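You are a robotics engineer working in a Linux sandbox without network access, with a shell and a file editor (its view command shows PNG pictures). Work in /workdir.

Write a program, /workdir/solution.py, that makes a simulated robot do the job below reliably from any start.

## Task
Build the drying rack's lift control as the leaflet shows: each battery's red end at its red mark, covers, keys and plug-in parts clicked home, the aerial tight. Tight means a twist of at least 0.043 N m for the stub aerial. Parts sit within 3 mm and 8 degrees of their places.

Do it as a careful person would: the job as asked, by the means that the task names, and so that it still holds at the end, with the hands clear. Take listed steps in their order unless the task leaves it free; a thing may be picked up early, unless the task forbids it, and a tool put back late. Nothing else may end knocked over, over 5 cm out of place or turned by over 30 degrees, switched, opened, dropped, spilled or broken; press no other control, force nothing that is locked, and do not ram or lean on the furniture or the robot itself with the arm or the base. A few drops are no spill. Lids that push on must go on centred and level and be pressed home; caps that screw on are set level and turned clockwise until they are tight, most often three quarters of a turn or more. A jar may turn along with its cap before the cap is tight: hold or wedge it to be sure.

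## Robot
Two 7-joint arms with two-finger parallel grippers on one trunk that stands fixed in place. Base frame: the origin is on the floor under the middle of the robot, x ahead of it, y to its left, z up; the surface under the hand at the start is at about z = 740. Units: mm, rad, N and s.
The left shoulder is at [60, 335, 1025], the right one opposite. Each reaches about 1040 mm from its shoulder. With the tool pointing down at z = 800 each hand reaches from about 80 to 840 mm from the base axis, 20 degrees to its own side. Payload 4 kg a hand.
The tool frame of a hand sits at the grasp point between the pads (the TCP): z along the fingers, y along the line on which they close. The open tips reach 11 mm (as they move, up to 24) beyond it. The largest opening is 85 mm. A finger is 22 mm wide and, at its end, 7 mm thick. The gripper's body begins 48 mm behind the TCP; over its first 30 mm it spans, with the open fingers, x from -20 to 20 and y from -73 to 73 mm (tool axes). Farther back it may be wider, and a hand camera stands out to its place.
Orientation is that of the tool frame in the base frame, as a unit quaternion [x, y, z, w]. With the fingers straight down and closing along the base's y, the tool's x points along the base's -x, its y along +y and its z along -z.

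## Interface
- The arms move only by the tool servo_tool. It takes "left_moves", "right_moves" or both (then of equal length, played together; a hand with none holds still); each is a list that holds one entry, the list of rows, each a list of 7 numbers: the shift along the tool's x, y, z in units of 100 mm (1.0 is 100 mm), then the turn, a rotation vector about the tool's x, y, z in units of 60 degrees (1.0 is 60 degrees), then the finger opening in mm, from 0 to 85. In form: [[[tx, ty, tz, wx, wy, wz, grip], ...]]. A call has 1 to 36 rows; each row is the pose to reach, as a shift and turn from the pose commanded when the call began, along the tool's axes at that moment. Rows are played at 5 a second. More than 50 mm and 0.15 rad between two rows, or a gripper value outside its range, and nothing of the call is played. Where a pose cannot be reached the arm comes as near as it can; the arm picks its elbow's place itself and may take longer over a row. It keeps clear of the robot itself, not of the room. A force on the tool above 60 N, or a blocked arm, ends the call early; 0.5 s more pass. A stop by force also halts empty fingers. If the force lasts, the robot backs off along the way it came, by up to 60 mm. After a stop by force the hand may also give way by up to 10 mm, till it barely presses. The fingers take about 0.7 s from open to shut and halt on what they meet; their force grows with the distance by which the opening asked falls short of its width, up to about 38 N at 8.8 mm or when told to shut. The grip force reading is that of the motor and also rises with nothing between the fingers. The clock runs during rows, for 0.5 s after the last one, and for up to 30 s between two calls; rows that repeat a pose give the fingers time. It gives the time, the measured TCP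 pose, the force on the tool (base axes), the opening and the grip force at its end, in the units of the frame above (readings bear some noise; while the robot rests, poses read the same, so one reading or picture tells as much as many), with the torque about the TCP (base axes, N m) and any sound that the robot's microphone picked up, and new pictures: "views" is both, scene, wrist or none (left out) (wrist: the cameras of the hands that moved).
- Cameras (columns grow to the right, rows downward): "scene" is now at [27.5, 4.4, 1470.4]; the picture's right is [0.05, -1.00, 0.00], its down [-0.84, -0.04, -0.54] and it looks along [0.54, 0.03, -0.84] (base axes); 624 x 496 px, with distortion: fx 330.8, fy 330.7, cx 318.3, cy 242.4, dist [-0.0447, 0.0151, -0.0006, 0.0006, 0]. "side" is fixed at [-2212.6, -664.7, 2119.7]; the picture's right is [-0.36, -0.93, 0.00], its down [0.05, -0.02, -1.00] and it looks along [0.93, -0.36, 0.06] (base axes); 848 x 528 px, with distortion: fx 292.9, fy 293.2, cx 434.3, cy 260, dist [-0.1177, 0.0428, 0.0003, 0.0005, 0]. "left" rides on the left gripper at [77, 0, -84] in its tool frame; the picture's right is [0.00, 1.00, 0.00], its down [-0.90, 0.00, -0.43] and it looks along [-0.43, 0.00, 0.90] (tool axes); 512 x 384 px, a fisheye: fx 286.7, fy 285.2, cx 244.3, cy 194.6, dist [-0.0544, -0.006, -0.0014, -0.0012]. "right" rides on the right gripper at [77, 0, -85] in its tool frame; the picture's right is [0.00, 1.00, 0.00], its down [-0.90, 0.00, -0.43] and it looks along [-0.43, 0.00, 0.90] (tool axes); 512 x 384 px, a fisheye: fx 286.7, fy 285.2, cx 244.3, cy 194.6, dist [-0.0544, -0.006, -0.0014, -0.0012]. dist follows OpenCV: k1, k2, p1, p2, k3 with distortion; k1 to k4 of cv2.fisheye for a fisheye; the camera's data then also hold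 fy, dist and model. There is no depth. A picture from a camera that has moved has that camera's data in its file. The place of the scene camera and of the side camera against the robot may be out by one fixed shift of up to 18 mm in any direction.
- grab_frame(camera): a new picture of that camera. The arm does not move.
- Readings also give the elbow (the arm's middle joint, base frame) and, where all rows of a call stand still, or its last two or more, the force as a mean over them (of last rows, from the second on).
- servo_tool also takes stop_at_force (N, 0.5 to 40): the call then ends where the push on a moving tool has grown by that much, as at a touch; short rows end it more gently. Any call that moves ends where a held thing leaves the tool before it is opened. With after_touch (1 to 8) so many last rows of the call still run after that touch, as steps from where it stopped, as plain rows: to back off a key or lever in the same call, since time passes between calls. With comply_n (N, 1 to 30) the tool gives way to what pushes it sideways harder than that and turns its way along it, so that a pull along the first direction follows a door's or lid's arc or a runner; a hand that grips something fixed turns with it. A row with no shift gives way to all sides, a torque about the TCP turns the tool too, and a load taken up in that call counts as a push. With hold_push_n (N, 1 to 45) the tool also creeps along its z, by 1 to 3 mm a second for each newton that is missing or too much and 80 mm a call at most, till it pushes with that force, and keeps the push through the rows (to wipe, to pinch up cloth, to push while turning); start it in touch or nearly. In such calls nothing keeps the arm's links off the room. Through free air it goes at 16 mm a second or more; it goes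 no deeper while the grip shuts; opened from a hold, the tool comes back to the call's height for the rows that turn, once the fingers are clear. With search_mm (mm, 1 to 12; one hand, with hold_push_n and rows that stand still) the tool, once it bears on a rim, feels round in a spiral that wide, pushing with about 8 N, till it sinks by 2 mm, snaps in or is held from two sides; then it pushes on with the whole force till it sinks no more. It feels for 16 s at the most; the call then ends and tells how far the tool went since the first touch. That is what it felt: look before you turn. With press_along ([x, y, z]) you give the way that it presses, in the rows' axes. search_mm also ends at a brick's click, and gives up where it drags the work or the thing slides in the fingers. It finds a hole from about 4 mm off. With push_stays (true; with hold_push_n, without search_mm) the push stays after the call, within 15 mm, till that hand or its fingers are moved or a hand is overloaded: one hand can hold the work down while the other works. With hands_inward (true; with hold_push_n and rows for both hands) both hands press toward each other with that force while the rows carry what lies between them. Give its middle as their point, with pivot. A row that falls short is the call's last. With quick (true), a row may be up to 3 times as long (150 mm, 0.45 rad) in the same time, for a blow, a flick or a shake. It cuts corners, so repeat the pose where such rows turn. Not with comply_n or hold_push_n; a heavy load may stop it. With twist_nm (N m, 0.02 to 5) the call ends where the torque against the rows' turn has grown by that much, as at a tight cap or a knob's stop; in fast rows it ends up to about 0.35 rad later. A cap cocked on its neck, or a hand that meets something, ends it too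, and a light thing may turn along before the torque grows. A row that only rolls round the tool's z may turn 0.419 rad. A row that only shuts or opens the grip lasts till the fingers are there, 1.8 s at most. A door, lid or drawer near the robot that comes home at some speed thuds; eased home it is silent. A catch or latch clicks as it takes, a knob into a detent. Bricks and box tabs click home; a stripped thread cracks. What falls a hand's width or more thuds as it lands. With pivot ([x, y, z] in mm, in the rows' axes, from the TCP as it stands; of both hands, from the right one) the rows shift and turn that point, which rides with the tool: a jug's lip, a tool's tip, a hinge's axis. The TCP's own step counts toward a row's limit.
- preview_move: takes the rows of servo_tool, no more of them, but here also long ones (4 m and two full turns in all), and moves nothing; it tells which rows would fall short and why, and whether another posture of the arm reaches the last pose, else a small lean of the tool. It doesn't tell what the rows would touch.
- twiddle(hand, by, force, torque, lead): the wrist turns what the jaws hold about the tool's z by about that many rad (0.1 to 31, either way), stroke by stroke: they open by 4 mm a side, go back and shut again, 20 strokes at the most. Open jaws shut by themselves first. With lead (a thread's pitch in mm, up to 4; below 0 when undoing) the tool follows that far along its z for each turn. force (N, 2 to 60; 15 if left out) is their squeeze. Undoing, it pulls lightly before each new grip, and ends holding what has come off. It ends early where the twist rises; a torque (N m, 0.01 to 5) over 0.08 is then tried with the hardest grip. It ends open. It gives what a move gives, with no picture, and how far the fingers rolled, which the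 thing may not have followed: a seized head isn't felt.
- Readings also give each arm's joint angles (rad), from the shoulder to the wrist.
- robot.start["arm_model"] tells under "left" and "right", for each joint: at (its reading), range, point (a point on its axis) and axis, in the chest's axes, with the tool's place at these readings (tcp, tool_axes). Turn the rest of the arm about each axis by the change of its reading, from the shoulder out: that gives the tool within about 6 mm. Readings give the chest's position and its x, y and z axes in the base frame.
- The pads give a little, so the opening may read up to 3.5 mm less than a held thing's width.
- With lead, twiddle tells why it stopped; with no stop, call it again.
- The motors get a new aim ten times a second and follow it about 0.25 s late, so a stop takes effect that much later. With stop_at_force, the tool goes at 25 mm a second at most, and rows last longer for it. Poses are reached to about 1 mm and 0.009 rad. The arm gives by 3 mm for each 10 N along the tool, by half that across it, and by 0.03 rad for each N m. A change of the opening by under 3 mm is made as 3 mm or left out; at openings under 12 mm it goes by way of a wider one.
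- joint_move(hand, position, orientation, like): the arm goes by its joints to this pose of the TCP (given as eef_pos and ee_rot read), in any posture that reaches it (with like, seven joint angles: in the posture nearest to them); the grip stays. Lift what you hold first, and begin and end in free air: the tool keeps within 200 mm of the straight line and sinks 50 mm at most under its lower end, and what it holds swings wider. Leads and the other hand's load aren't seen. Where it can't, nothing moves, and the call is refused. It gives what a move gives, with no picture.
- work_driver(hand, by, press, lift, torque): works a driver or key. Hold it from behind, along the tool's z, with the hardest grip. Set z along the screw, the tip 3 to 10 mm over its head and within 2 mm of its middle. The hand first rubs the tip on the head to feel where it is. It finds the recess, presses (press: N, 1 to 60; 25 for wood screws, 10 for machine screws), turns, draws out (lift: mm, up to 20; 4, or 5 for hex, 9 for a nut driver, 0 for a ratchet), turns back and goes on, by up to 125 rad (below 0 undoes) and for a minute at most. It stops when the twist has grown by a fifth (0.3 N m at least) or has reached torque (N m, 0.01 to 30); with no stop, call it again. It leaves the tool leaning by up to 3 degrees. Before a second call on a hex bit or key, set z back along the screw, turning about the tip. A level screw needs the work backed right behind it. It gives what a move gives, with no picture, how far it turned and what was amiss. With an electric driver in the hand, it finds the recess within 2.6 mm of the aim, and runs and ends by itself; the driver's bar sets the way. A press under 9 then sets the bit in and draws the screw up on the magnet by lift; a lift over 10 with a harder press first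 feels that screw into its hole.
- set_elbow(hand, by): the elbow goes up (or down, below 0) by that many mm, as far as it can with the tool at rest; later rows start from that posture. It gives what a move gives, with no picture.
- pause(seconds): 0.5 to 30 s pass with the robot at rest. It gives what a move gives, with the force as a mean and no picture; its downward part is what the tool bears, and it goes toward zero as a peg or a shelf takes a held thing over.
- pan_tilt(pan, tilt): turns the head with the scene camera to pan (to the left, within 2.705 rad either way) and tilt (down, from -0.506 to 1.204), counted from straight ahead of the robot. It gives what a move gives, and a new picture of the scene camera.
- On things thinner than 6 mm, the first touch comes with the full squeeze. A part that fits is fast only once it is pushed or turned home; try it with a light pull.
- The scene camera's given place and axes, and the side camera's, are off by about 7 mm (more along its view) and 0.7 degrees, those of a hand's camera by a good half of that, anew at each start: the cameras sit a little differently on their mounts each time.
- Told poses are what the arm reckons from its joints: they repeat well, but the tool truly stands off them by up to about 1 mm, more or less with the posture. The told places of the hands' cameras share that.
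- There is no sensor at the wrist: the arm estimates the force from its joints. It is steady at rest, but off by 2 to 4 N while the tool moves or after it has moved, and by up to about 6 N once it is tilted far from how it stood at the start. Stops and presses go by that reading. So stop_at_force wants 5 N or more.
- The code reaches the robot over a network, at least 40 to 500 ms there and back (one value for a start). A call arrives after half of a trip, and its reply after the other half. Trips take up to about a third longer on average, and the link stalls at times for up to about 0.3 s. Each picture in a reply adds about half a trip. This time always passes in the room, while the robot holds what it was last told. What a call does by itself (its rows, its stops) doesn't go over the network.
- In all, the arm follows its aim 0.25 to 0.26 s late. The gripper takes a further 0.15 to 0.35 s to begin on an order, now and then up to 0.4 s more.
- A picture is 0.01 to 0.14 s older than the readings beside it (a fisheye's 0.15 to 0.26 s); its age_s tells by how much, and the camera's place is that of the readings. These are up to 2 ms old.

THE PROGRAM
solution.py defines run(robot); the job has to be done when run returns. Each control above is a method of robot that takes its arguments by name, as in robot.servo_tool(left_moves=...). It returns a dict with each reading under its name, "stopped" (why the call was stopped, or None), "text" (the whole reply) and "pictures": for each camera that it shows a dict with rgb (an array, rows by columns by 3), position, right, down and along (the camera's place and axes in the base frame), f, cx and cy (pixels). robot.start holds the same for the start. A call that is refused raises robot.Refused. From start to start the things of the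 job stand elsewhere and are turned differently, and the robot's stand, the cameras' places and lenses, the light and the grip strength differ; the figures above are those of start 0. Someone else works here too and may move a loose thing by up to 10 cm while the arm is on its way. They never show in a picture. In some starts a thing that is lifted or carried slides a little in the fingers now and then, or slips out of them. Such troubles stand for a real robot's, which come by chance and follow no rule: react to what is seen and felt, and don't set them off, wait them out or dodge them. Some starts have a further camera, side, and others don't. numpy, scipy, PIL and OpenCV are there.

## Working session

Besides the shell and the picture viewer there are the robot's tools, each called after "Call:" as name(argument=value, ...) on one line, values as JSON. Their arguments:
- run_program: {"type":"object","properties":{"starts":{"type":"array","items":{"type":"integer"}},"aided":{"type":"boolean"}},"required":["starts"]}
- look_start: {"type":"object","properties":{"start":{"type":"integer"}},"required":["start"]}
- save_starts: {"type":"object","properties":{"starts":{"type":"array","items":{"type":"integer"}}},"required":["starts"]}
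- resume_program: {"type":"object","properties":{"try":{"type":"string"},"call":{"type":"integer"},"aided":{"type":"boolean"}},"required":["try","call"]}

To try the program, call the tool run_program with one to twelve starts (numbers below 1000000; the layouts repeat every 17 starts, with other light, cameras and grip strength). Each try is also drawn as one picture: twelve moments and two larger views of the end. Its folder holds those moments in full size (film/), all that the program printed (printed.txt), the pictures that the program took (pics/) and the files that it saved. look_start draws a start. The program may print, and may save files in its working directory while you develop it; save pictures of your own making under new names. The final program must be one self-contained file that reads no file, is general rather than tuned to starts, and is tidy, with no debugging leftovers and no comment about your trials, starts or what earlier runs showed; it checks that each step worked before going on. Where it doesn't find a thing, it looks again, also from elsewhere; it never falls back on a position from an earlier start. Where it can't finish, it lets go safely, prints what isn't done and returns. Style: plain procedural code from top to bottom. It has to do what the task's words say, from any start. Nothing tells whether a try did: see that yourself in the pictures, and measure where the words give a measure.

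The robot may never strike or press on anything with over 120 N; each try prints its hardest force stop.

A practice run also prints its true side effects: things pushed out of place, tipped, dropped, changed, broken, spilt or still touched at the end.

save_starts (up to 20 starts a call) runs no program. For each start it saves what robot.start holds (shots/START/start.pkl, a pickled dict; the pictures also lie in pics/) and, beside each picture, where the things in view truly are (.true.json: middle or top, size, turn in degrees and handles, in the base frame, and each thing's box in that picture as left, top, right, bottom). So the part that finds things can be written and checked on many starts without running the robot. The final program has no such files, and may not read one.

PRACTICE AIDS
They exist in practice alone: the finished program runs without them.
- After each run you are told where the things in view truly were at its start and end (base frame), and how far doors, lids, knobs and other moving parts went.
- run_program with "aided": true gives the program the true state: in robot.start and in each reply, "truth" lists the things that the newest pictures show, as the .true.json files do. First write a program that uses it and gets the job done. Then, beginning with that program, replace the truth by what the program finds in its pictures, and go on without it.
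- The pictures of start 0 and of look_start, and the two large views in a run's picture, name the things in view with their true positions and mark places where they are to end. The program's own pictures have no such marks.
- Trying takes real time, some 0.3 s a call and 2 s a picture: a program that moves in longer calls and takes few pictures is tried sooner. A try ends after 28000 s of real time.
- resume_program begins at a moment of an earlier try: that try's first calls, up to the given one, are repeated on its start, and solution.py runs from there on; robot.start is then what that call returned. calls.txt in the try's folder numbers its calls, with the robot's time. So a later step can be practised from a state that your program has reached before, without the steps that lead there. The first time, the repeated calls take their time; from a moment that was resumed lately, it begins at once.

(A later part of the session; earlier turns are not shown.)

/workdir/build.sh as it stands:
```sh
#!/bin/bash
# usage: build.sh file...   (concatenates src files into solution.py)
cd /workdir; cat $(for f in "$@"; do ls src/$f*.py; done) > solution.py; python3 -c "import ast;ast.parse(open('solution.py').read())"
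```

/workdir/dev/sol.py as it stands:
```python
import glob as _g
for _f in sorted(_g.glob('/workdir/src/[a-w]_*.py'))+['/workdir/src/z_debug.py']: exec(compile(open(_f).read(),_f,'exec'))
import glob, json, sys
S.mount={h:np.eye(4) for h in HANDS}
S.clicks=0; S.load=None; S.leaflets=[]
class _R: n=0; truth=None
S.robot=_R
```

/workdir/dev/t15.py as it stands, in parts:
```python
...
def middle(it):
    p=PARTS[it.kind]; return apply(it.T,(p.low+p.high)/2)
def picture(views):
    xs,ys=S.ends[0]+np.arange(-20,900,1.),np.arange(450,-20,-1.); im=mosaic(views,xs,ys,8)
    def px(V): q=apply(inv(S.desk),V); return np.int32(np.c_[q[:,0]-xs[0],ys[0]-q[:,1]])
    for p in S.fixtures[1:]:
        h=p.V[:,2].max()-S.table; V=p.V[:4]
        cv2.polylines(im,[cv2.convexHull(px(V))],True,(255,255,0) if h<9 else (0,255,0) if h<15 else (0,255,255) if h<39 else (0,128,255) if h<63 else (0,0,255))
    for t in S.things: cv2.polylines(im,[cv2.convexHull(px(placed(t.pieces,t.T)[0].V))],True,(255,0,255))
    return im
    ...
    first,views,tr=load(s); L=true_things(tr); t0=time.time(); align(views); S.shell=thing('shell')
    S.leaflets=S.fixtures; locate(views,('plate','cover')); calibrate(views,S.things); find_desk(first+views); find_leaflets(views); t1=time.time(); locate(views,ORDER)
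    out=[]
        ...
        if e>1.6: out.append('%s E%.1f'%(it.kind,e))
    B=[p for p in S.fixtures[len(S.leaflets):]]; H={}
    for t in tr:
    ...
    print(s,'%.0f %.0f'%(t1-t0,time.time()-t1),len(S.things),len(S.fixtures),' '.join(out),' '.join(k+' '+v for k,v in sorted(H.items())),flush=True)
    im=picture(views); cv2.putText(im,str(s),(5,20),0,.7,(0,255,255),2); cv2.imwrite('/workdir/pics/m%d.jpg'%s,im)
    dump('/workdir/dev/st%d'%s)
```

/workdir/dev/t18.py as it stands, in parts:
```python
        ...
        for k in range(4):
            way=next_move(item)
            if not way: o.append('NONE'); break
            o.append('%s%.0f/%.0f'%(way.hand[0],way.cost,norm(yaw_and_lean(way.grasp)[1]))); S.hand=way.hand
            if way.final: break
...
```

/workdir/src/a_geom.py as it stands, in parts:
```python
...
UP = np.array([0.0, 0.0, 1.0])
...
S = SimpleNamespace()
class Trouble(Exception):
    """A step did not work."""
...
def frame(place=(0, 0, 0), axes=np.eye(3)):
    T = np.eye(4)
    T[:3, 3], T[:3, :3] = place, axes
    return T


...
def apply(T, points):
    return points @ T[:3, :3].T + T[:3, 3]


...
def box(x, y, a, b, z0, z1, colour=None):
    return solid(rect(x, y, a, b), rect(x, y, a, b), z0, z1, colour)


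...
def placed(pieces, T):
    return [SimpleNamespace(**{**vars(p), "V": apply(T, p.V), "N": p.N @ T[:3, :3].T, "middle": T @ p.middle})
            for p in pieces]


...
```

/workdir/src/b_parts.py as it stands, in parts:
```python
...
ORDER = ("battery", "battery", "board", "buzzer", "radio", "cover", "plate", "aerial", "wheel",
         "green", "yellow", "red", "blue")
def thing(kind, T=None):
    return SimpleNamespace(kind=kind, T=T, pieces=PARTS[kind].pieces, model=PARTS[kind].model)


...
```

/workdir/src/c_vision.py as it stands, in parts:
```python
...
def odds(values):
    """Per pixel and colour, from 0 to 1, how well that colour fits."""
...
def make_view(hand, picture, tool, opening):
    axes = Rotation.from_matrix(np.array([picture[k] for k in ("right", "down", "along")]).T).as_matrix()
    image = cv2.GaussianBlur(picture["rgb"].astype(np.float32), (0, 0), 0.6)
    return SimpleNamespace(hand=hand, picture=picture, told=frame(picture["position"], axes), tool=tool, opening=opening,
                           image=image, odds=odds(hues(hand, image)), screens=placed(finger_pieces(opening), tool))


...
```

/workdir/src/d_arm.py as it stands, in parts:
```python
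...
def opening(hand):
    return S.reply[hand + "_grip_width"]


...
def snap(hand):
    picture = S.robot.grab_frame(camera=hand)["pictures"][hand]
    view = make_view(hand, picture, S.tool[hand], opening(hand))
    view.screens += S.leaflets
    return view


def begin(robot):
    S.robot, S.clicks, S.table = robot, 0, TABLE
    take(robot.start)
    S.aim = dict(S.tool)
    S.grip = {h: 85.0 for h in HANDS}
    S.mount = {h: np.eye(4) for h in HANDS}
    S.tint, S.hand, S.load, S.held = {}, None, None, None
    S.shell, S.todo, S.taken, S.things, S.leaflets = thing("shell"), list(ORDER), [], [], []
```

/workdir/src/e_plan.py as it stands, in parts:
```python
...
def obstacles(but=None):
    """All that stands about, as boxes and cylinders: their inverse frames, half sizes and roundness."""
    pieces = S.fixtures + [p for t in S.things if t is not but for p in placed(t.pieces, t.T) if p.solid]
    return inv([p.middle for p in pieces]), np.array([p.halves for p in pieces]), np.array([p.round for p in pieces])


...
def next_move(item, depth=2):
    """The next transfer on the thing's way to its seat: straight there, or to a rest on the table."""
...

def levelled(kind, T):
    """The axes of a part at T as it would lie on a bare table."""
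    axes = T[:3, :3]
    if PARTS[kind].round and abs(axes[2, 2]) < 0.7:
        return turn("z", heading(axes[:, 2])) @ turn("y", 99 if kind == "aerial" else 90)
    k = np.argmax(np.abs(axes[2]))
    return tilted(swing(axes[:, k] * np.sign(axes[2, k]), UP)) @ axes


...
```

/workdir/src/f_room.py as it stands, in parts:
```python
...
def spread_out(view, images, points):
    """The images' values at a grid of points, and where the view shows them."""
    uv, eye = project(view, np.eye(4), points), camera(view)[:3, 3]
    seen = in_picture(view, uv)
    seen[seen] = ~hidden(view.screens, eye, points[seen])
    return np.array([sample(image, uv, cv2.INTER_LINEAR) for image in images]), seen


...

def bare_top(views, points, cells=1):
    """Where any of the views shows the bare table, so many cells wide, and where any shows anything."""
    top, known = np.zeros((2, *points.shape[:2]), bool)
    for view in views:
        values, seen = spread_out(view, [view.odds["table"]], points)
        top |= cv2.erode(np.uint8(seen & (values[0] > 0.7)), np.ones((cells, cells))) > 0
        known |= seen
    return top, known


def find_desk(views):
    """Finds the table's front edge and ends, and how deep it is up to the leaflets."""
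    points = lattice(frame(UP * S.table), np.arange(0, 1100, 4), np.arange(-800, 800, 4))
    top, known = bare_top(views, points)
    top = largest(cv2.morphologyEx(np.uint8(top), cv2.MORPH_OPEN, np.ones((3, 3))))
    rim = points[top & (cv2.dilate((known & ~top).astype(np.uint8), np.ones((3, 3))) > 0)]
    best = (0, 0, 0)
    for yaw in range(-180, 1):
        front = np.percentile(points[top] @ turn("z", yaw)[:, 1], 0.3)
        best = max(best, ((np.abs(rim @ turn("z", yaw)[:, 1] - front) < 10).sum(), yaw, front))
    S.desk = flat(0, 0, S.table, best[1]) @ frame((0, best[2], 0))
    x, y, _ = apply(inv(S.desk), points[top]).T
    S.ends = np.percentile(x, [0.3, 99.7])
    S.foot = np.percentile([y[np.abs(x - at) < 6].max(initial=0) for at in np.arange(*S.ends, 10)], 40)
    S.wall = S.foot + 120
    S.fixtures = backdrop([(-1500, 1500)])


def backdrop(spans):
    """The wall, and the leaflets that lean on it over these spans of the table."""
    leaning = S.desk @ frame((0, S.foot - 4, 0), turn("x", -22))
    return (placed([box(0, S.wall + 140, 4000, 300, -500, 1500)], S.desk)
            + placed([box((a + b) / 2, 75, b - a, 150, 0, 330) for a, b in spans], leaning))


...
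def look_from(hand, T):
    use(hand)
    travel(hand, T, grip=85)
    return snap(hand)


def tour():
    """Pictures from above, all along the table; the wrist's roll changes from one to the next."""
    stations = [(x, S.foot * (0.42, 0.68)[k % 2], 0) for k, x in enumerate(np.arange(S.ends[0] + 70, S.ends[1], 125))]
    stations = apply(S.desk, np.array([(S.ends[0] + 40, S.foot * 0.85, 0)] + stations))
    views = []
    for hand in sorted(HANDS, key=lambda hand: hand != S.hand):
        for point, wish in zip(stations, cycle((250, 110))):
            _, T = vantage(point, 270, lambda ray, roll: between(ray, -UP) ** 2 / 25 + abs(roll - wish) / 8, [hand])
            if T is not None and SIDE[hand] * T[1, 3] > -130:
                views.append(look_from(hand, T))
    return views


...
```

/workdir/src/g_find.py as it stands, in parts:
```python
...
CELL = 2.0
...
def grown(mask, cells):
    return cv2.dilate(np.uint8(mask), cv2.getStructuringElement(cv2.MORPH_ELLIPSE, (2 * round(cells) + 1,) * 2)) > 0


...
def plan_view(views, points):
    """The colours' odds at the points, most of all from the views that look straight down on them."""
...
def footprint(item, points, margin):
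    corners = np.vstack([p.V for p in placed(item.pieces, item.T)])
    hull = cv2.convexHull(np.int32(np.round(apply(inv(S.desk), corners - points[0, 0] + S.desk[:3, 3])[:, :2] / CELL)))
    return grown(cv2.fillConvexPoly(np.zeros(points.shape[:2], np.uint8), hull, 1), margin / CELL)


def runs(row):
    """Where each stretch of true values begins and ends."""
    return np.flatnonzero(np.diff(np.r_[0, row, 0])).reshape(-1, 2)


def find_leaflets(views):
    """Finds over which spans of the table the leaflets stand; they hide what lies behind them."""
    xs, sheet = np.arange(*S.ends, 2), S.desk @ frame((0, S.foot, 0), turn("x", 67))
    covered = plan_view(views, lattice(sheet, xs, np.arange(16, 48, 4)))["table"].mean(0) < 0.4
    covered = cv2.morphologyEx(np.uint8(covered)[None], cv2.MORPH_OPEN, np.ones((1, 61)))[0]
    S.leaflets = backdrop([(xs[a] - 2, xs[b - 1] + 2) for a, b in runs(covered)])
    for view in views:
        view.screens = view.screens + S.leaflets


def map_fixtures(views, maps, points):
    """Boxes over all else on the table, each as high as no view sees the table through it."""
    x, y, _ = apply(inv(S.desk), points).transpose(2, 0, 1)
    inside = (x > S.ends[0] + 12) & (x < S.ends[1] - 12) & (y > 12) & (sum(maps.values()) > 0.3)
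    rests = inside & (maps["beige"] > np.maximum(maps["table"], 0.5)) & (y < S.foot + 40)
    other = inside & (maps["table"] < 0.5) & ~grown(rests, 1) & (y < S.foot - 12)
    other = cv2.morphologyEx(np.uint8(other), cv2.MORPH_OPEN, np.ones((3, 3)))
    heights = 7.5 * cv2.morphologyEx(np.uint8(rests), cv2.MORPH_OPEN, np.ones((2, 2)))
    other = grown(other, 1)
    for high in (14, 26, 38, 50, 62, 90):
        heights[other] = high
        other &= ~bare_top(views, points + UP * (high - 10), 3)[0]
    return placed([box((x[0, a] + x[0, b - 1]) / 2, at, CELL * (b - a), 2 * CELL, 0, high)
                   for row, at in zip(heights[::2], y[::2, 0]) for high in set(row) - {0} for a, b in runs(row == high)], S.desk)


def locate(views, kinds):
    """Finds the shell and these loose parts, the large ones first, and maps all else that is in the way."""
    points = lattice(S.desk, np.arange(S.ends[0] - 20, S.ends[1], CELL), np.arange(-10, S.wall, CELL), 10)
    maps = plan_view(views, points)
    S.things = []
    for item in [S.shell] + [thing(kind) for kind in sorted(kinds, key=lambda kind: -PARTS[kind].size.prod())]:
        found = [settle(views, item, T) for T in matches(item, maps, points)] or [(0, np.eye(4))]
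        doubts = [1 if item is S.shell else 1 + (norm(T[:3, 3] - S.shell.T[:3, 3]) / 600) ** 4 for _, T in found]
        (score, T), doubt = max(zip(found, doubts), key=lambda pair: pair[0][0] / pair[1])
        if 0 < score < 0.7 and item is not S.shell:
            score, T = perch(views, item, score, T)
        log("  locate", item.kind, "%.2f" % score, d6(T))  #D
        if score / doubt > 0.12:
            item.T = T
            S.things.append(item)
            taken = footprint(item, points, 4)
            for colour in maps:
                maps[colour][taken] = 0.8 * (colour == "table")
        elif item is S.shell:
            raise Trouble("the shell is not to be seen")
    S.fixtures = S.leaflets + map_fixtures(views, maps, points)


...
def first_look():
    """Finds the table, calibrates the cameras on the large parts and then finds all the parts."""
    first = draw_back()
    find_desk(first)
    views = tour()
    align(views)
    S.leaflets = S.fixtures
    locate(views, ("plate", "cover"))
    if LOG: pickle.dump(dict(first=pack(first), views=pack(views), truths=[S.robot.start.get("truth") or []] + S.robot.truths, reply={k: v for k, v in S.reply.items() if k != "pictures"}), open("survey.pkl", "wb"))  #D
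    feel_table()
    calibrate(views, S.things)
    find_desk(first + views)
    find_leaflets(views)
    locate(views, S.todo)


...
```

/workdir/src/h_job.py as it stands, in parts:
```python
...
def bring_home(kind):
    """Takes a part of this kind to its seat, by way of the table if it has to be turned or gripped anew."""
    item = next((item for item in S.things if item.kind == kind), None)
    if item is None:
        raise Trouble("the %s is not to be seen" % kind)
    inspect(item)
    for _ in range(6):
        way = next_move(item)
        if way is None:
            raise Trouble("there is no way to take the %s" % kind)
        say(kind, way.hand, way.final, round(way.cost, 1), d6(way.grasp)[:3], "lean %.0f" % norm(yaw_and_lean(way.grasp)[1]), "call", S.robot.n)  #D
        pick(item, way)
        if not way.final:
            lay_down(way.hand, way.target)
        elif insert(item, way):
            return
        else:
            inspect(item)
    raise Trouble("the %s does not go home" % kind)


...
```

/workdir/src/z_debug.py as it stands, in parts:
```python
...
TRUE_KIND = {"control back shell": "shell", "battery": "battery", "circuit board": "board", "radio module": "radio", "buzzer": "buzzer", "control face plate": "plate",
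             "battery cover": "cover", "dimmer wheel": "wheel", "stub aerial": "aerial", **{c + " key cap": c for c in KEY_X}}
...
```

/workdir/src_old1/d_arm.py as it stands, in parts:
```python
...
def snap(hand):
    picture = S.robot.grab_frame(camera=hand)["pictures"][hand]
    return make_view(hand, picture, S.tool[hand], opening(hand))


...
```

View /workdir/pics/v.jpg

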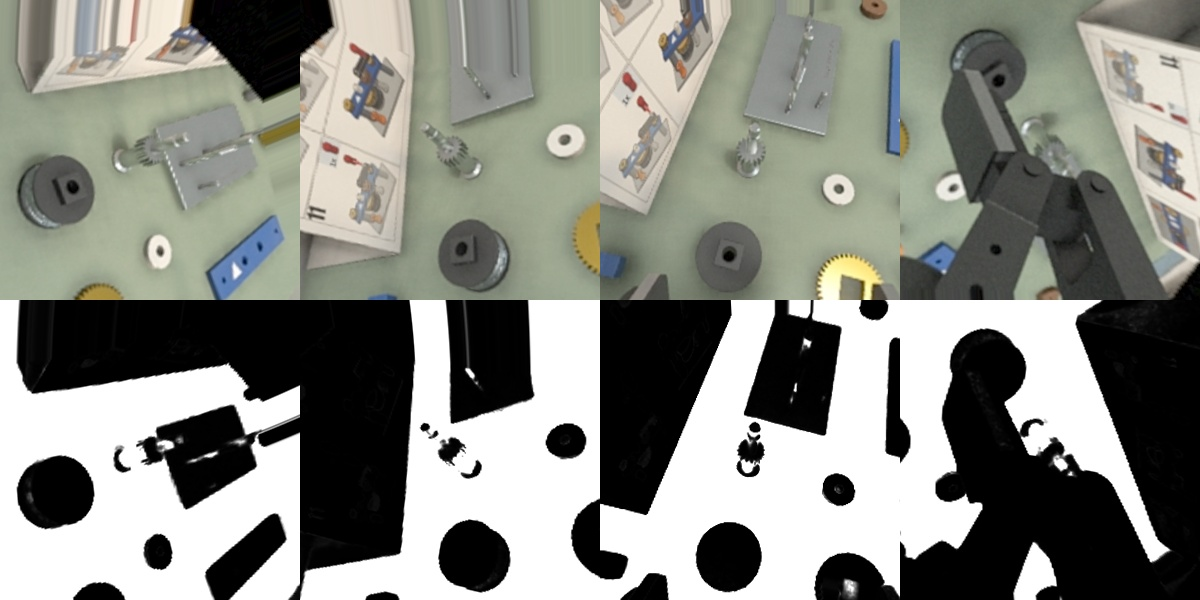

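```bash
cd /workdir; python3 - <<'EOF'
def sub(f, a, b):
    s=open(f).read(); assert a in s,(f,a); open(f,'w').write(s.replace(a,b))
s=open('src/g_find.py').read()
a=s.index('def map_fixtures'); b=s.index('def locate')
s=s[:a]+'''def map_clutter(maps, points):
    """Boxes over all else on the table: the low beige rests, and other things, whose tops are put at z = 0."""
    x, y, _ = apply(inv(S.desk), points).transpose(2, 0, 1)
    inside = (x > S.ends[0] + 12) & (x < S.ends[1] - 12) & (y > 12) & (sum(maps.values()) > 0.3)
    rests = inside & (maps["beige"] > np.maximum(maps["table"], 0.5)) & (y < S.foot + 40)
    other = inside & (maps["table"] < 0.5) & ~grown(rests, 1) & (y < S.foot - 12)

    def boxes(mask, cells, low, high):
        mask = cv2.morphologyEx(np.uint8(mask), cv2.MORPH_OPEN, np.ones((cells, cells)))
        return placed([box((x[0, a] + x[0, b - 1]) / 2, at, CELL * (b - a), 2 * CELL, low, high)
                       for row, at in zip(mask[::2], y[::2, 0]) for a, b in runs(row)], S.desk)

    S.rests, S.clutter = boxes(rests, 2, 0, 7.5), boxes(other, 3, -100, 0)


'''+s[b:]
s=s.replace('    S.fixtures = S.leaflets + map_fixtures(views, maps, points)\n','    map_clutter(maps, points)\n').replace('    S.leaflets = S.fixtures\n','')
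s=s.replace('''    """Finds over which spans of the table the leaflets stand; they hide what lies behind them."""''','''    """Finds over which spans of the table the leaflets stand; they hide what lies behind them."""''')
open('src/g_find.py','w').write(s)
sub('src/f_room.py','''def bare_top(views, points, cells=1):
    """Where any of the views shows the bare table, so many cells wide, and where any shows anything."""
    top, known = np.zeros((2, *points.shape[:2]), bool)
    for view in views:
        values, seen = spread_out(view, [view.odds["table"]], points)
        top |= cv2.erode(np.uint8(seen & (values[0] > 0.7)), np.ones((cells, cells))) > 0
        known |= seen
    return top, known


''','')
sub('src/f_room.py','''    top, known = bare_top(views, points)
''','''    top, known = np.zeros((2, *points.shape[:2]), bool)
    for view in views:
        (bare,), seen = spread_out(view, [view.odds["table"]], points)
        top, known = top | (seen & (bare > 0.7)), known | seen
''')
sub('src/f_room.py','    S.fixtures = backdrop([(-1500, 1500)])','    S.leaflets = backdrop([(-1500, 1500)])')
sub('src/d_arm.py','''    view = make_view(hand, picture, S.tool[hand], opening(hand))
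    view.screens += S.leaflets
    return view
''','''    return make_view(hand, picture, S.tool[hand], opening(hand))
''')
sub('src/d_arm.py','''S.things, S.leaflets = thing("shell"), list(ORDER), [], [], []
''','''S.things = thing("shell"), list(ORDER), [], []
    S.rests, S.clutter, S.tall = [], [], 90
''')
sub('src/e_plan.py','''    pieces = S.fixtures + [p for t in S.things if t is not but for p in placed(t.pieces, t.T) if p.solid]
''','''    pieces = S.leaflets + S.rests + placed(S.clutter, frame(UP * S.tall))
    pieces += [p for t in S.things if t is not but for p in placed(t.pieces, t.T) if p.solid]
''')
sub('src/e_plan.py','''def levelled(''','''def plan(item):
    """The thing's next transfer; the clutter is taken to be tall unless that leaves no way."""
    for tall in (90, 45, 15):
        S.tall = tall
        way = next_move(item)
        if way:
            return way
    raise Trouble("there is no way to take the %s" % item.kind)


def levelled(''')
sub('src/h_job.py','''        way = next_move(item)
        if way is None:
            raise Trouble("there is no way to take the %s" % kind)
''','''        way = plan(item)
''')
sub('src/g_find.py','''    for view in views:
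        view.screens = view.screens + S.leaflets
''','')
sub('src/g_find.py','''    """Finds over which spans of the table the leaflets stand; they hide what lies behind them."""''','''    """Finds over which spans of the table the leaflets stand."""''')
sub('src/g_find.py','''    maps = plan_view(views, points)
    S.things = []''','''    views = [SimpleNamespace(**{**vars(view), "screens": view.screens + S.leaflets}) for view in views]
    maps = plan_view(views, points)
    S.things = []''')
sub('src/g_find.py','''            views.append(look_from(hand, T))
    lying''','''            views.append(look_from(hand, T))
            views[-1].screens += S.leaflets
    lying''')
s=open('dev/t15.py').read()
s=s.replace("S.leaflets=S.fixtures; ","").replace("S.fixtures[1:]","S.leaflets[1:]+S.rests+S.clutter")
a=s.index("    B=[p for p"); b=s.index("    im=picture")
s=s[:a]+"""    far=[apply(inv(S.desk),p.middle[:3,3])[:2].round().tolist() for p in S.clutter if min(norm(p.middle[:2,3]-t['centre'][:2])-max(t['size'][:2])*.7 for t in tr if t['name'] not in TRUE_KIND and 'rest' not in t['name'] and 'leaflet' not in t['name'])>10 and apply(inv(S.desk),p.middle[:3,3])[0]<S.ends[0]+600]
    print(s,'%.0f %.0f'%(t1-t0,time.time()-t1),len(S.things),len(S.rests),len(S.clutter),' '.join(out),'phantoms',len(far),far[::3][:6],flush=True)
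"""+s[b:]
open('dev/t15.py','w').write(s)
s=open('dev/t18.py').read().replace("way=next_move(item)\n","way=None\n            try: way=plan(item)\n            except Trouble: pass\n").replace("S.hand=way.hand","S.hand=way.hand; o[-1]+='' if S.tall==90 else 'T%d'%S.tall")
open('dev/t18.py','w').write(s)
EOF
echo "S.rests=[];S.clutter=[];S.tall=90" >> dev/sol.py
cd dev; export OMP_NUM_THREADS=1 OPENBLAS_NUM_THREADS=1
(python3 t15.py 0 18 19 3 21 5 23 24 25 > /tmp/a.txt 2>&1 &  python3 t15.py 26 27 28 12 30 31 32 33 > /tmp/b.txt 2>&1; wait); cat /tmp/a.txt /tmp/b.txt; (python3 t18.py 0 18 19 3 21 5 23 24 25 > /tmp/a.txt 2>&1 &  python3 t18.py 26 27 28 12 30 31 32 33 > /tmp/b.txt 2>&1; wait); cat /tmp/a.txt /tmp/b.txt | tr '|' '\n' | grep -E '^[0-9]|NONE|T[0-9]|MISS|[lr][23][0-9]/|[0-9]s' | tr '\n' '|'; cd ..; ./build.sh a_ b_ c_ d_ e_ f_ g_ h_ z_
```

```text
0 8 13 14 46 164  phantoms 0 []
18 8 13 14 46 159  phantoms 0 []
19 10 14 14 47 163  phantoms 0 []
3 7 13 13 68 161 battery E1.7 phantoms 0 []
21 9 14 14 40 169  phantoms 0 []
5 8 14 14 36 165 battery E1.8 phantoms 0 []
23 8 13 14 46 167  phantoms 0 []
24 8 13 14 34 167 aerial E3.1 phantoms 0 []
25 7 12 13 46 159  phantoms 0 []
26 7 12 14 49 157  phantoms 0 []
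27 7 12 14 49 158  phantoms 0 []
28 9 14 14 46 161 battery E9.5 green E1.7 phantoms 0 []
12 8 14 14 38 144  phantoms 0 []
30 8 14 14 49 162 radio E2.8 phantoms 0 []
31 8 14 13 35 175  phantoms 5 [[206.0, 70.0], [206.0, 82.0]]
32 7 13 14 22 156  phantoms 0 []
33 8 13 14 41 165 battery E1.7 phantoms 0 []
0 0 bat l3/0 | gre l24/35,l4/0 |18 1 bat l5/0 |19 2 bat l3/0 |3 3 bat l8/1 | buzzer MISSING |21 4 bat l9/8 |5 5 bat l3/0 | yel l21/35,r5/0 |23 6 bat l3/0 | boa l20/7 |24 7 bat l3/0 |25 8 bat l5/18 | radio MISSING | yel l28/45,r5/0 |26 9 bat l9/2 | red l4/0,l31/45,l6/0 |27 10 bat l3/0 |28 11 bat l3/0 | bat l24/32,r11/0 | blu l27/35,r5/0|12 12 bat l3/0 | red l29/45,l6/0 |30 13 bat l3/0 | blu r11/37T45,r10/35,l5/0|31 14 bat l3/0 | boa r36/37,r9/0 | radio MISSING |32 15 bat l10/12 | blu l23/35,l4/0|33 16 bat l3/0 |
```

```bash
cd /workdir; python3 - <<'EOF'
def sub(f, a, b):
    s=open(f).read(); assert a in s,(f,a); open(f,'w').write(s.replace(a,b))
sub('src/g_find.py','''    """Boxes over all else on the table: the low beige rests, and other things, whose tops are put at z = 0."""''','''    """Boxes over all else: low ones for the beige rests and what peeps from under a part, the others with their tops at z = 0."""''')
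sub('src/g_find.py','''
    def boxes(mask, cells, low, high):''','''    near = np.any([footprint(item, points, 16) for item in S.things], 0)

    def boxes(mask, cells, low, high):''')
sub('src/g_find.py','boxes(rests, 2, 0, 7.5), boxes(other, 3, -100, 0)','boxes(rests, 2, 0, 7.5) + boxes(other & near, 3, 0, 10), boxes(other & ~near, 3, -100, 0)')
EOF
./build.sh a_ b_ c_ d_ e_ f_ g_ h_ z_
```

```text
(no output)
```

Call:
run_program(starts=[0], aided=true)

```text
start 0: the program ran to its end; ended at 1018 s after 414 calls; force stops 0; side effects: none; picture: runs/027_start0/film.png
truly, at the start (base frame, mm): control back shell middle [583.0, 55.0, 748.0], turned -52.0 degrees; battery middle [371.0, 180.0, 747.0], turned 112.0 degrees; battery middle [501.0, 151.0, 747.0], turned 48.0 degrees; circuit board middle [327.0, 49.0, 753.0], turned -59.0 degrees; radio module middle [442.0, -130.0, 745.0], turned -6.0 degrees; buzzer middle [385.0, -53.0, 745.0], turned 7.0 degrees; control face plate middle [486.0, -63.0, 749.0], turned -39.0 degrees; battery cover middle [743.0, -134.0, 749.0], turned 75.0 degrees; dimmer wheel middle [598.0, -154.0, 747.0], turned 104.0 degrees; stub aerial middle [642.0, -104.0, 748.0], turned 97.0 degrees; green key cap middle [455.0, 63.0, 748.0], turned 70.0 degrees; red key cap middle [715.0, -35.0, 748.0], turned 31.0 degrees; blue key cap middle [541.0, -172.0, 748.0], turned -97.0 degrees; yellow key cap middle [564.0, -251.0, 748.0], turned -38.0 degrees; control leaflet middle [678.0, 140.0, 887.0], turned -45.0 degrees; battery rest middle [444.0, 189.0, 743.0], turned -45.0 degrees
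truly, at the end (base frame, mm): control back shell middle [586.0, 54.0, 748.0], turned -51.0 degrees; circuit board middle [609.0, 27.0, 763.0], turned -50.0 degrees; control face plate middle [609.0, 27.0, 759.0], turned -51.0 degrees; battery cover middle [545.0, 105.0, 759.0], turned 130.0 degrees; dimmer wheel middle [598.0, -154.0, 747.0], turned 104.0 degrees; stub aerial middle [496.0, -6.0, 748.0], turned 173.0 degrees; green key cap middle [455.0, 63.0, 748.0], turned 70.0 degrees; red key cap middle [715.0, -35.0, 748.0], turned 31.0 degrees; blue key cap middle [541.0, -172.0, 748.0], turned -97.0 degrees; yellow key cap middle [564.0, -251.0, 748.0], turned -38.0 degrees; battery rest middle [444.0, 189.0, 743.0], turned -45.0 degrees; board rest middle [378.0, 109.0, 744.0], turned -44.0 degrees; control leaflet middle [678.0, 140.0, 887.0], turned -45.0 degrees; large gear middle [732.0, -265.0, 744.0], turned -45.0 degrees; guide roller middle [757.0, -368.0, 753.0], turned -45.0 degrees
battery left True 6.0 [500.23 150.48 768.5 ] lean 0 call 44
battery left True 10.9 [370.37 179.78 768.5 ] lean 0 call 65
board left True 9.6 [327.44  48.19 760.49] lean 0 call 89
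Trying again, as the board does not go in.
board left True 9.6 [328.52  50.27 760.48] lean 0 call 186
buzzer right True 2.7 [384.75 -53.52 766.48] lean 0 call 209
radio right True 9.0 [ 433.04 -129.87  767.81] lean 20 call 226
cover right True 11.0 [ 740.76 -133.84  762.92] lean 10 call 269
plate right True 7.0 [485.65 -63.48 764.73] lean 0 call 290
aerial right False 3.5 [ 643.11 -115.45  767.45] lean 9 call 308
aerial right False 10.0 [495.65  -8.34 765.86] lean 44 call 321
Trying again, as something lies where the aerial was to go.
aerial right False 10.0 [493.78  -8.33 765.85] lean 44 call 379
Trying again, as something lies where the aerial was to go.
Trying again, as the right hand did not get there.
Trying again, as the right hand did not get there.
Trying again, as the right hand did not get there.
Trying again, as the right hand did not get there.
Stopped, as the aerial could not be built in.  Not built in: aerial, wheel, green, yellow, red, blue.
calls 414 clock 1017.8 cpu 63
```

```bash
cd /workdir; ls; wc -l src/*; cd runs/027_start0; ls; grep -v '^  #' log.txt | grep -v '  locate' | head -200
```

```text
build.sh
dev
pics
runs
shots
solution.py
src
src_old1
start0
  160 src/a_geom.py
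   89 src/b_parts.py
  159 src/c_vision.py
   99 src/d_arm.py
  240 src/e_plan.py
   92 src/f_room.py
  296 src/g_find.py
  245 src/h_job.py
   95 src/x0_common.py
    8 src/x1_exp.py
   23 src/x2_exp.py
   13 src/x3_exp.py
    7 src/x4_exp.py
  107 src/z_debug.py
 1633 total
044_inspect_battery.jpg
044_inspect_battery.pkl
046_relocate_battery.jpg
046_relocate_battery.pkl
052_hold_battery.jpg
052_hold_battery.pkl
052_relocate_shell.jpg
052_relocate_shell.pkl
058_follow_shell.jpg
058_follow_shell.pkl
065_inspect_battery.jpg
065_inspect_battery.pkl
068_relocate_battery.jpg
068_relocate_battery.pkl
074_hold_battery.jpg
074_hold_battery.pkl
074_relocate_shell.jpg
074_relocate_shell.pkl
080_follow_shell.jpg
080_follow_shell.pkl
089_inspect_board.jpg
089_inspect_board.pkl
092_relocate_board.jpg
092_relocate_board.pkl
098_hold_board.jpg
098_hold_board.pkl
098_relocate_shell.jpg
098_relocate_shell.pkl
149_hold_board.jpg
149_hold_board.pkl
186_inspect_board.jpg
186_inspect_board.pkl
189_relocate_board.jpg
189_relocate_board.pkl
195_hold_board.jpg
195_hold_board.pkl
195_relocate_shell.jpg
195_relocate_shell.pkl
201_follow_shell.jpg
201_follow_shell.pkl
209_inspect_buzzer.jpg
209_inspect_buzzer.pkl
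211_relocate_buzzer.jpg
211_relocate_buzzer.pkl
217_hold_buzzer.jpg
217_hold_buzzer.pkl
217_relocate_shell.jpg
217_relocate_shell.pkl
226_inspect_radio.jpg
226_inspect_radio.pkl
228_relocate_radio.jpg
228_relocate_radio.pkl
234_hold_radio.jpg
234_hold_radio.pkl
234_relocate_shell.jpg
234_relocate_shell.pkl
261_follow_shell.jpg
261_follow_shell.pkl
269_inspect_cover.jpg
269_inspect_cover.pkl
271_relocate_cover.jpg
271_relocate_cover.pkl
277_hold_cover.jpg
277_hold_cover.pkl
277_relocate_shell.jpg
277_relocate_shell.pkl
283_follow_shell.jpg
283_follow_shell.pkl
290_inspect_plate.jpg
290_inspect_plate.pkl
292_relocate_plate.jpg
292_relocate_plate.pkl
299_hold_plate.jpg
299_hold_plate.pkl
299_relocate_shell.jpg
299_relocate_shell.pkl
308_inspect_aerial.jpg
308_inspect_aerial.pkl
310_relocate_aerial.jpg
310_relocate_aerial.pkl
317_hold_aerial.jpg
317_hold_aerial.pkl
323_relocate_aerial.jpg
323_relocate_aerial.pkl
331_hold_aerial.jpg
331_hold_aerial.pkl
339_hold_aerial.jpg
339_hold_aerial.pkl
379_inspect_aerial.jpg
379_inspect_aerial.pkl
381_relocate_aerial.jpg
381_relocate_aerial.pkl
388_hold_aerial.jpg
388_hold_aerial.pkl
395_hold_aerial.jpg
395_hold_aerial.pkl
calls.txt
film
film.png
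log.txt
pics
printed.txt
solution.py
state.pkl
state00.pkl
state01.pkl
state02.pkl
state03.pkl
state04.pkl
state05.pkl
state06.pkl
state07.pkl
survey.pkl
table right 739.5691428134091
STEP battery 39
  inspect battery 0.45 shift [-0.03 -0.02  0.  ] turn [ 0.   -0.   -0.25] z 7.0 ERR [-0.8 -0.5 -0.5] tilt 0
battery left True 6.0 [500.23 150.48 768.5 ] lean 0 call 44
  relocate battery 0.52 shift [-0.2   1.01 -0.  ] turn [-0.    0.    0.99] z 6.9 ERR [-1.   0.5 -0.5] tilt 0
  hold battery 0.59 shift [-0.87  0.47 -0.07] turn [-0.02  0.85  0.64] z 45.6 ERR [-0.6  0.7 -0.8] tilt 2
  relocate shell 0.54 shift [-0.52  0.52 -0.03] turn [-0.   0.  -0.1] z -0.0 ERR [-0.5  1.2  0. ] tilt 0
  engage battery [0. 0.] [1.5  0.59 4.74] 0
  press battery [ 0.6  -0.31  0.34] 0
  follow shell 0.55 shift [ 0.91  0.99 -0.04] turn [-0.   -0.    0.22] z -0.1 ERR [-0.6  1.1 -0. ] tilt 0
  thumb battery 25 [ 0.85  0.73 -0.01] 0
STEP battery 61
  inspect battery 0.40 shift [-0.52 -0.07  0.  ] turn [0.   0.   0.34] z 7.0 ERR [-0.6 -0.2 -0.5] tilt 135
battery left True 10.9 [370.37 179.78 768.5 ] lean 0 call 65
  relocate battery 0.51 shift [ 0.35 -0.52 -0.  ] turn [0.   0.   0.36] z 7.0 ERR [-0.3 -0.7 -0.5] tilt 135
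  hold battery 0.58 shift [-0.03  0.06 -0.18] turn [-0.    0.74 -0.2 ] z 43.4 ERR [-1.1  2.3 -1. ] tilt 135
  relocate shell 0.47 shift [-0.09 -0.15 -0.02] turn [0.   0.   0.11] z -0.1 ERR [-0.6  1.  -0. ] tilt 0
  engage battery [0. 0.] [-0.25  0.52  4.32] 0
  press battery [0.55 0.52 0.12] 0
  follow shell 0.25 shift [ 0.77 -0.28 -0.02] turn [-0.  -0.   0.5] z -0.1 ERR [ 2.1  2.7 -0. ] tilt 0
  thumb battery 25 [-0.8   0.57 -0.17] 0
STEP board 83
  inspect board 0.52 shift [ 0.58 -0.58  0.1 ] turn [-0.01 -0.    0.05] z 0.1 ERR [ 0.4 -0.8 -1. ] tilt 0
board left True 9.6 [327.44  48.19 760.49] lean 0 call 89
  relocate board 0.50 shift [-0.04  1.24  0.03] turn [ 0.    0.   -0.04] z 0.1 ERR [ 0.4  0.4 -0.9] tilt 0
  hold board 0.61 shift [-0.45  0.14 -0.57] turn [-0.38 -0.21  0.1 ] z 37.8 ERR [ 0.2  0.9 -0.3] tilt 0
  relocate shell 0.34 shift [-0.69 -0.97  0.01] turn [0.   0.   0.95] z -0.1 ERR [ 0.4  1.7 -0. ] tilt 0
  engage board [0. 0.] [-0.5  -0.04  7.41] 0
  engage board [0.25 0.  ] [-0.4  -0.14  7.21] 0
  engage board [0.5 0. ] [-0.3   0.26  7.41] 0
  engage board [0.75 0.  ] [0.7  0.96 7.81] 0
  engage board [ 0.5 -0.5] [1.   0.26 7.81] 0
  engage board [ 0.5  -0.75] [ 0.5  -0.14  7.41] 0
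  engage board [ 0. -1.] [ 0.5  -0.44  7.61] 0
  engage board [-0.25 -1.25] [-0.5  -0.24  7.51] 0
  engage board [-0.25 -1.25] [-0.3  -0.44  7.41] 0
  engage board [-0.5   1.25] [-0.5   2.56  7.71] 0
  engage board [-0.5  1. ] [0.4  1.76 7.71] 0
  engage board [-0.75  1.  ] [-0.2   1.76  7.71] 0
  engage board [-1.    0.75] [-0.7   1.86  7.91] 0
  engage board [ 0.  -1.5] [ 0.7  -0.74  7.71] 0
  engage board [-1.25  0.5 ] [-0.4   0.66  7.51] 0
  engage board [-0.5  -1.25] [ 0.2  -0.14  7.41] 0
TROUBLE the board does not go in
  hold board 0.61 shift [0.1  0.11 0.02] turn [-0.03 -0.02  0.14] z 29.1 ERR [0.1 0.4 0. ] tilt 0
  inspect board 0.51 shift [ 0.63 -0.67  0.08] turn [-0.    0.   -0.01] z 0.1 ERR [-0.5 -0.7 -1. ] tilt 0
board left True 9.6 [328.52  50.27 760.48] lean 0 call 186
  relocate board 0.47 shift [-0.21  1.26  0.04] turn [ 0.    0.   -0.06] z 0.1 ERR [-0.7  0.5 -1. ] tilt 0
  hold board 0.64 shift [0.19 0.08 0.07] turn [-0.31 -0.5   0.17] z 38.9 ERR [-0.4  0.5 -0.2] tilt 0
  relocate shell 0.45 shift [-0.43  0.76 -0.01] turn [-0.   -0.   -0.05] z -0.0 ERR [-0.5  1.1  0.1] tilt 0
  engage board [0. 0.] [ 0.68 -0.23  0.08] 0
  press board [ 0.78 -0.03 -0.02] 0
  follow shell 0.47 shift [ 0.15 -0.21  0.  ] turn [-0.   -0.   -0.08] z -0.0 ERR [-1.3  0.9  0.1] tilt 0
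  thumb board 25 [ 0.64  0.37 -0.12] 0
STEP buzzer 204
  inspect buzzer 0.65 shift [ 0.18 -0.3  -0.01] turn [-0.    0.   -1.79] z 0.0 ERR [-0.2 -0.5 -0.5] tilt 0
buzzer right True 2.7 [384.75 -53.52 766.48] lean 0 call 209
  relocate buzzer 0.65 shift [-0.25 -0.07 -0.  ] turn [-0.    0.    0.79] z 0.0 ERR [-0.5 -0.6 -0.5] tilt 0
  hold buzzer 0.42 shift [0.24 0.09 0.08] turn [-0.01 -0.02  0.  ] z 39.8 ERR [-0.8 -0.2 -0.7] tilt 0
  relocate shell 0.24 shift [ 1.06 -1.62  0.  ] turn [ 0.    0.   -0.04] z -0.0 ERR [-0.2  0.3  0.1] tilt 0
  engage buzzer [0. 0.] [-0.73  1.25  1.03] 0
  press buzzer [0.07 1.25 0.13] 1
STEP radio 222
  inspect radio 0.62 shift [ 0.23 -0.17 -0.04] turn [-0.    0.   -0.78] z -0.0 ERR [-0.6 -0.7 -0.7] tilt 0
radio right True 9.0 [ 433.04 -129.87  767.81] lean 20 call 226
  relocate radio 0.44 shift [ 0.04 -0.11  0.  ] turn [ 0.  -0.  -0.5] z -0.0 ERR [-0.6 -0.8 -0.7] tilt 0
  hold radio 0.74 shift [ 0.02 -0.31 -0.  ] turn [-0.09  0.67 -0.04] z 40.8 ERR [ 0.1 -0.5 -0.9] tilt 1
  relocate shell 0.46 shift [-0.95  0.35 -0.02] turn [-0.   -0.01  0.06] z -0.0 ERR [-1.2 -0.4  0. ] tilt 0
  engage radio [0. 0.] [-0.53  1.34  5.02] 0
  engage radio [0. 0.] [-0.53  1.04  5.02] 0
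  engage radio [0. 0.] [-0.23  1.24  4.82] 0
  engage radio [0. 0.] [-0.53  0.64  5.02] 0
  engage radio [ 0.   -0.25] [-0.63  0.74  4.82] 0
  engage radio [ 0.25 -0.25] [0.17 0.04 4.52] 0
  engage radio [-0.25 -0.5 ] [-0.23 -0.46  4.92] 0
  engage radio [1. 0.] [1.37 0.14 1.42] 0
  press radio [1.27 0.64 1.32] 0
  follow shell 0.50 shift [ 0.76  0.21 -0.03] turn [-0.01 -0.    0.31] z -0.1 ERR [-0.4 -0.1  0. ] tilt 0
  thumb radio 25 [0.52 0.44 2.17] 0
  thumb radio 38 [ 1.12 -0.06  0.87] 1
STEP cover 265
  inspect cover 0.92 shift [ 0.42 -0.6   0.01] turn [ 0.   -0.   -0.03] z -0.0 ERR [ 0.5 -0.6 -0.7] tilt 0
cover right True 11.0 [ 740.76 -133.84  762.92] lean 10 call 269
  relocate cover 0.85 shift [ 0.03 -0.06  0.  ] turn [ 0.    0.   -0.03] z -0.0 ERR [ 0.5 -0.7 -0.7] tilt 0
  hold cover 0.81 shift [-0.27 -0.09 -0.25] turn [-0.04  0.33 -0.1 ] z 37.7 ERR [-0.2 -0.4  0. ] tilt 0
  relocate shell 0.37 shift [1.69 0.01 0.03] turn [-0.   -0.01 -0.04] z -0.0 ERR [ 0.3 -1.1  0. ] tilt 0
  engage cover [0. 0.] [-0.49  0.13  1.43] 0
  press cover [-0.09  0.33  1.43] 0
  follow shell 0.39 shift [-0.13  0.1   0.01] turn [-0.   -0.    0.04] z -0.0 ERR [ 0.1 -1.   0.1] tilt 0
  thumb cover 25 [-0.16  0.55  1.5 ] 1
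STEP plate 286
  inspect plate 0.82 shift [ 0.23 -0.45 -0.08] turn [ 0.   0.  -0.1] z -0.0 ERR [-0.4 -0.5 -0.7] tilt 0
plate right True 7.0 [485.65 -63.48 764.73] lean 0 call 290
  relocate plate 0.79 shift [-0.18  0.16  0.03] turn [-0.   -0.    0.01] z 0.0 ERR [-0.5 -0.3 -0.7] tilt 0
  hold plate 0.87 shift [-0.16 -0.11 -0.4 ] turn [ 0.05 -0.07  0.12] z 42.1 ERR [-0.2 -0.4 -0.6] tilt 0
  relocate shell 0.44 shift [0.35 0.5  0.  ] turn [0.   0.   0.29] z -0.0 ERR [ 0.5 -0.5  0.1] tilt 0
  engage plate [0. 0.] [0.7  0.5  1.81] 0
  press plate [ 0.6  -0.1   0.31] 1
STEP aerial 304
  inspect aerial 0.29 shift [ 0.23 -0.65 -0.01] turn [-0.  -0.   0.3] z 11.6 ERR [-0.  -1.3 -0.5] tilt 99
aerial right False 3.5 [ 643.11 -115.45  767.45] lean 9 call 308
  relocate aerial 0.41 shift [-0.   -0.15 -0.  ] turn [-0.   -0.   -0.31] z 11.6 ERR [ 0.1 -1.5 -0.5] tilt 99
  hold aerial 0.47 shift [ 0.26 -0.05  0.13] turn [-0.01  0.48 -0.24] z 41.6 ERR [0.9 0.1 0.3] tilt 99
aerial right False 10.0 [495.65  -8.34 765.86] lean 44 call 321
  relocate aerial 0.33 shift [-0.38  2.01  0.01] turn [ 0.   -0.    1.59] z 11.6 ERR [ 1.4  1.5 -0.5] tilt 99
  hold aerial 0.47 shift [-0.43 -0.07  0.06] turn [-0.16 -0.13 -0.23] z 31.7 ERR [-0.  -0.2 -2.1] tilt 5
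TROUBLE something lies where the aerial was to go
  hold aerial 0.47 shift [ 0.09 -0.01  0.15] turn [-0.08  0.11 -0.12] z 41.1 ERR [ 1.6  1.6 -0. ] tilt 99
  inspect aerial 0.28 shift [ 0.16 -0.46 -0.01] turn [-0.    0.    0.95] z 11.6 ERR [-0.3 -0.1 -0.5] tilt 99
aerial right False 10.0 [493.78  -8.33 765.85] lean 44 call 379
  relocate aerial 0.36 shift [1.1  0.73 0.01] turn [ 0.   -0.   -0.61] z 11.6 ERR [ 0.7  0.8 -0.5] tilt 99
  hold aerial 0.48 shift [-0.65  0.01  0.01] turn [ 0.07 -0.37  0.1 ] z 30.2 ERR [ 0.1 -0.3 -2.7] tilt 7
TROUBLE something lies where the aerial was to go
  hold aerial 0.48 shift [0.14 0.49 0.17] turn [-0.28  0.22 -0.43] z 41.5 ERR [1.6 1.3 0.5] tilt 99
TROUBLE the right hand did not get there
TROUBLE the right hand did not get there
TROUBLE the right hand did not get there
TROUBLE the right hand did not get there
calls 414 clock 1017.8 cpu 63
```

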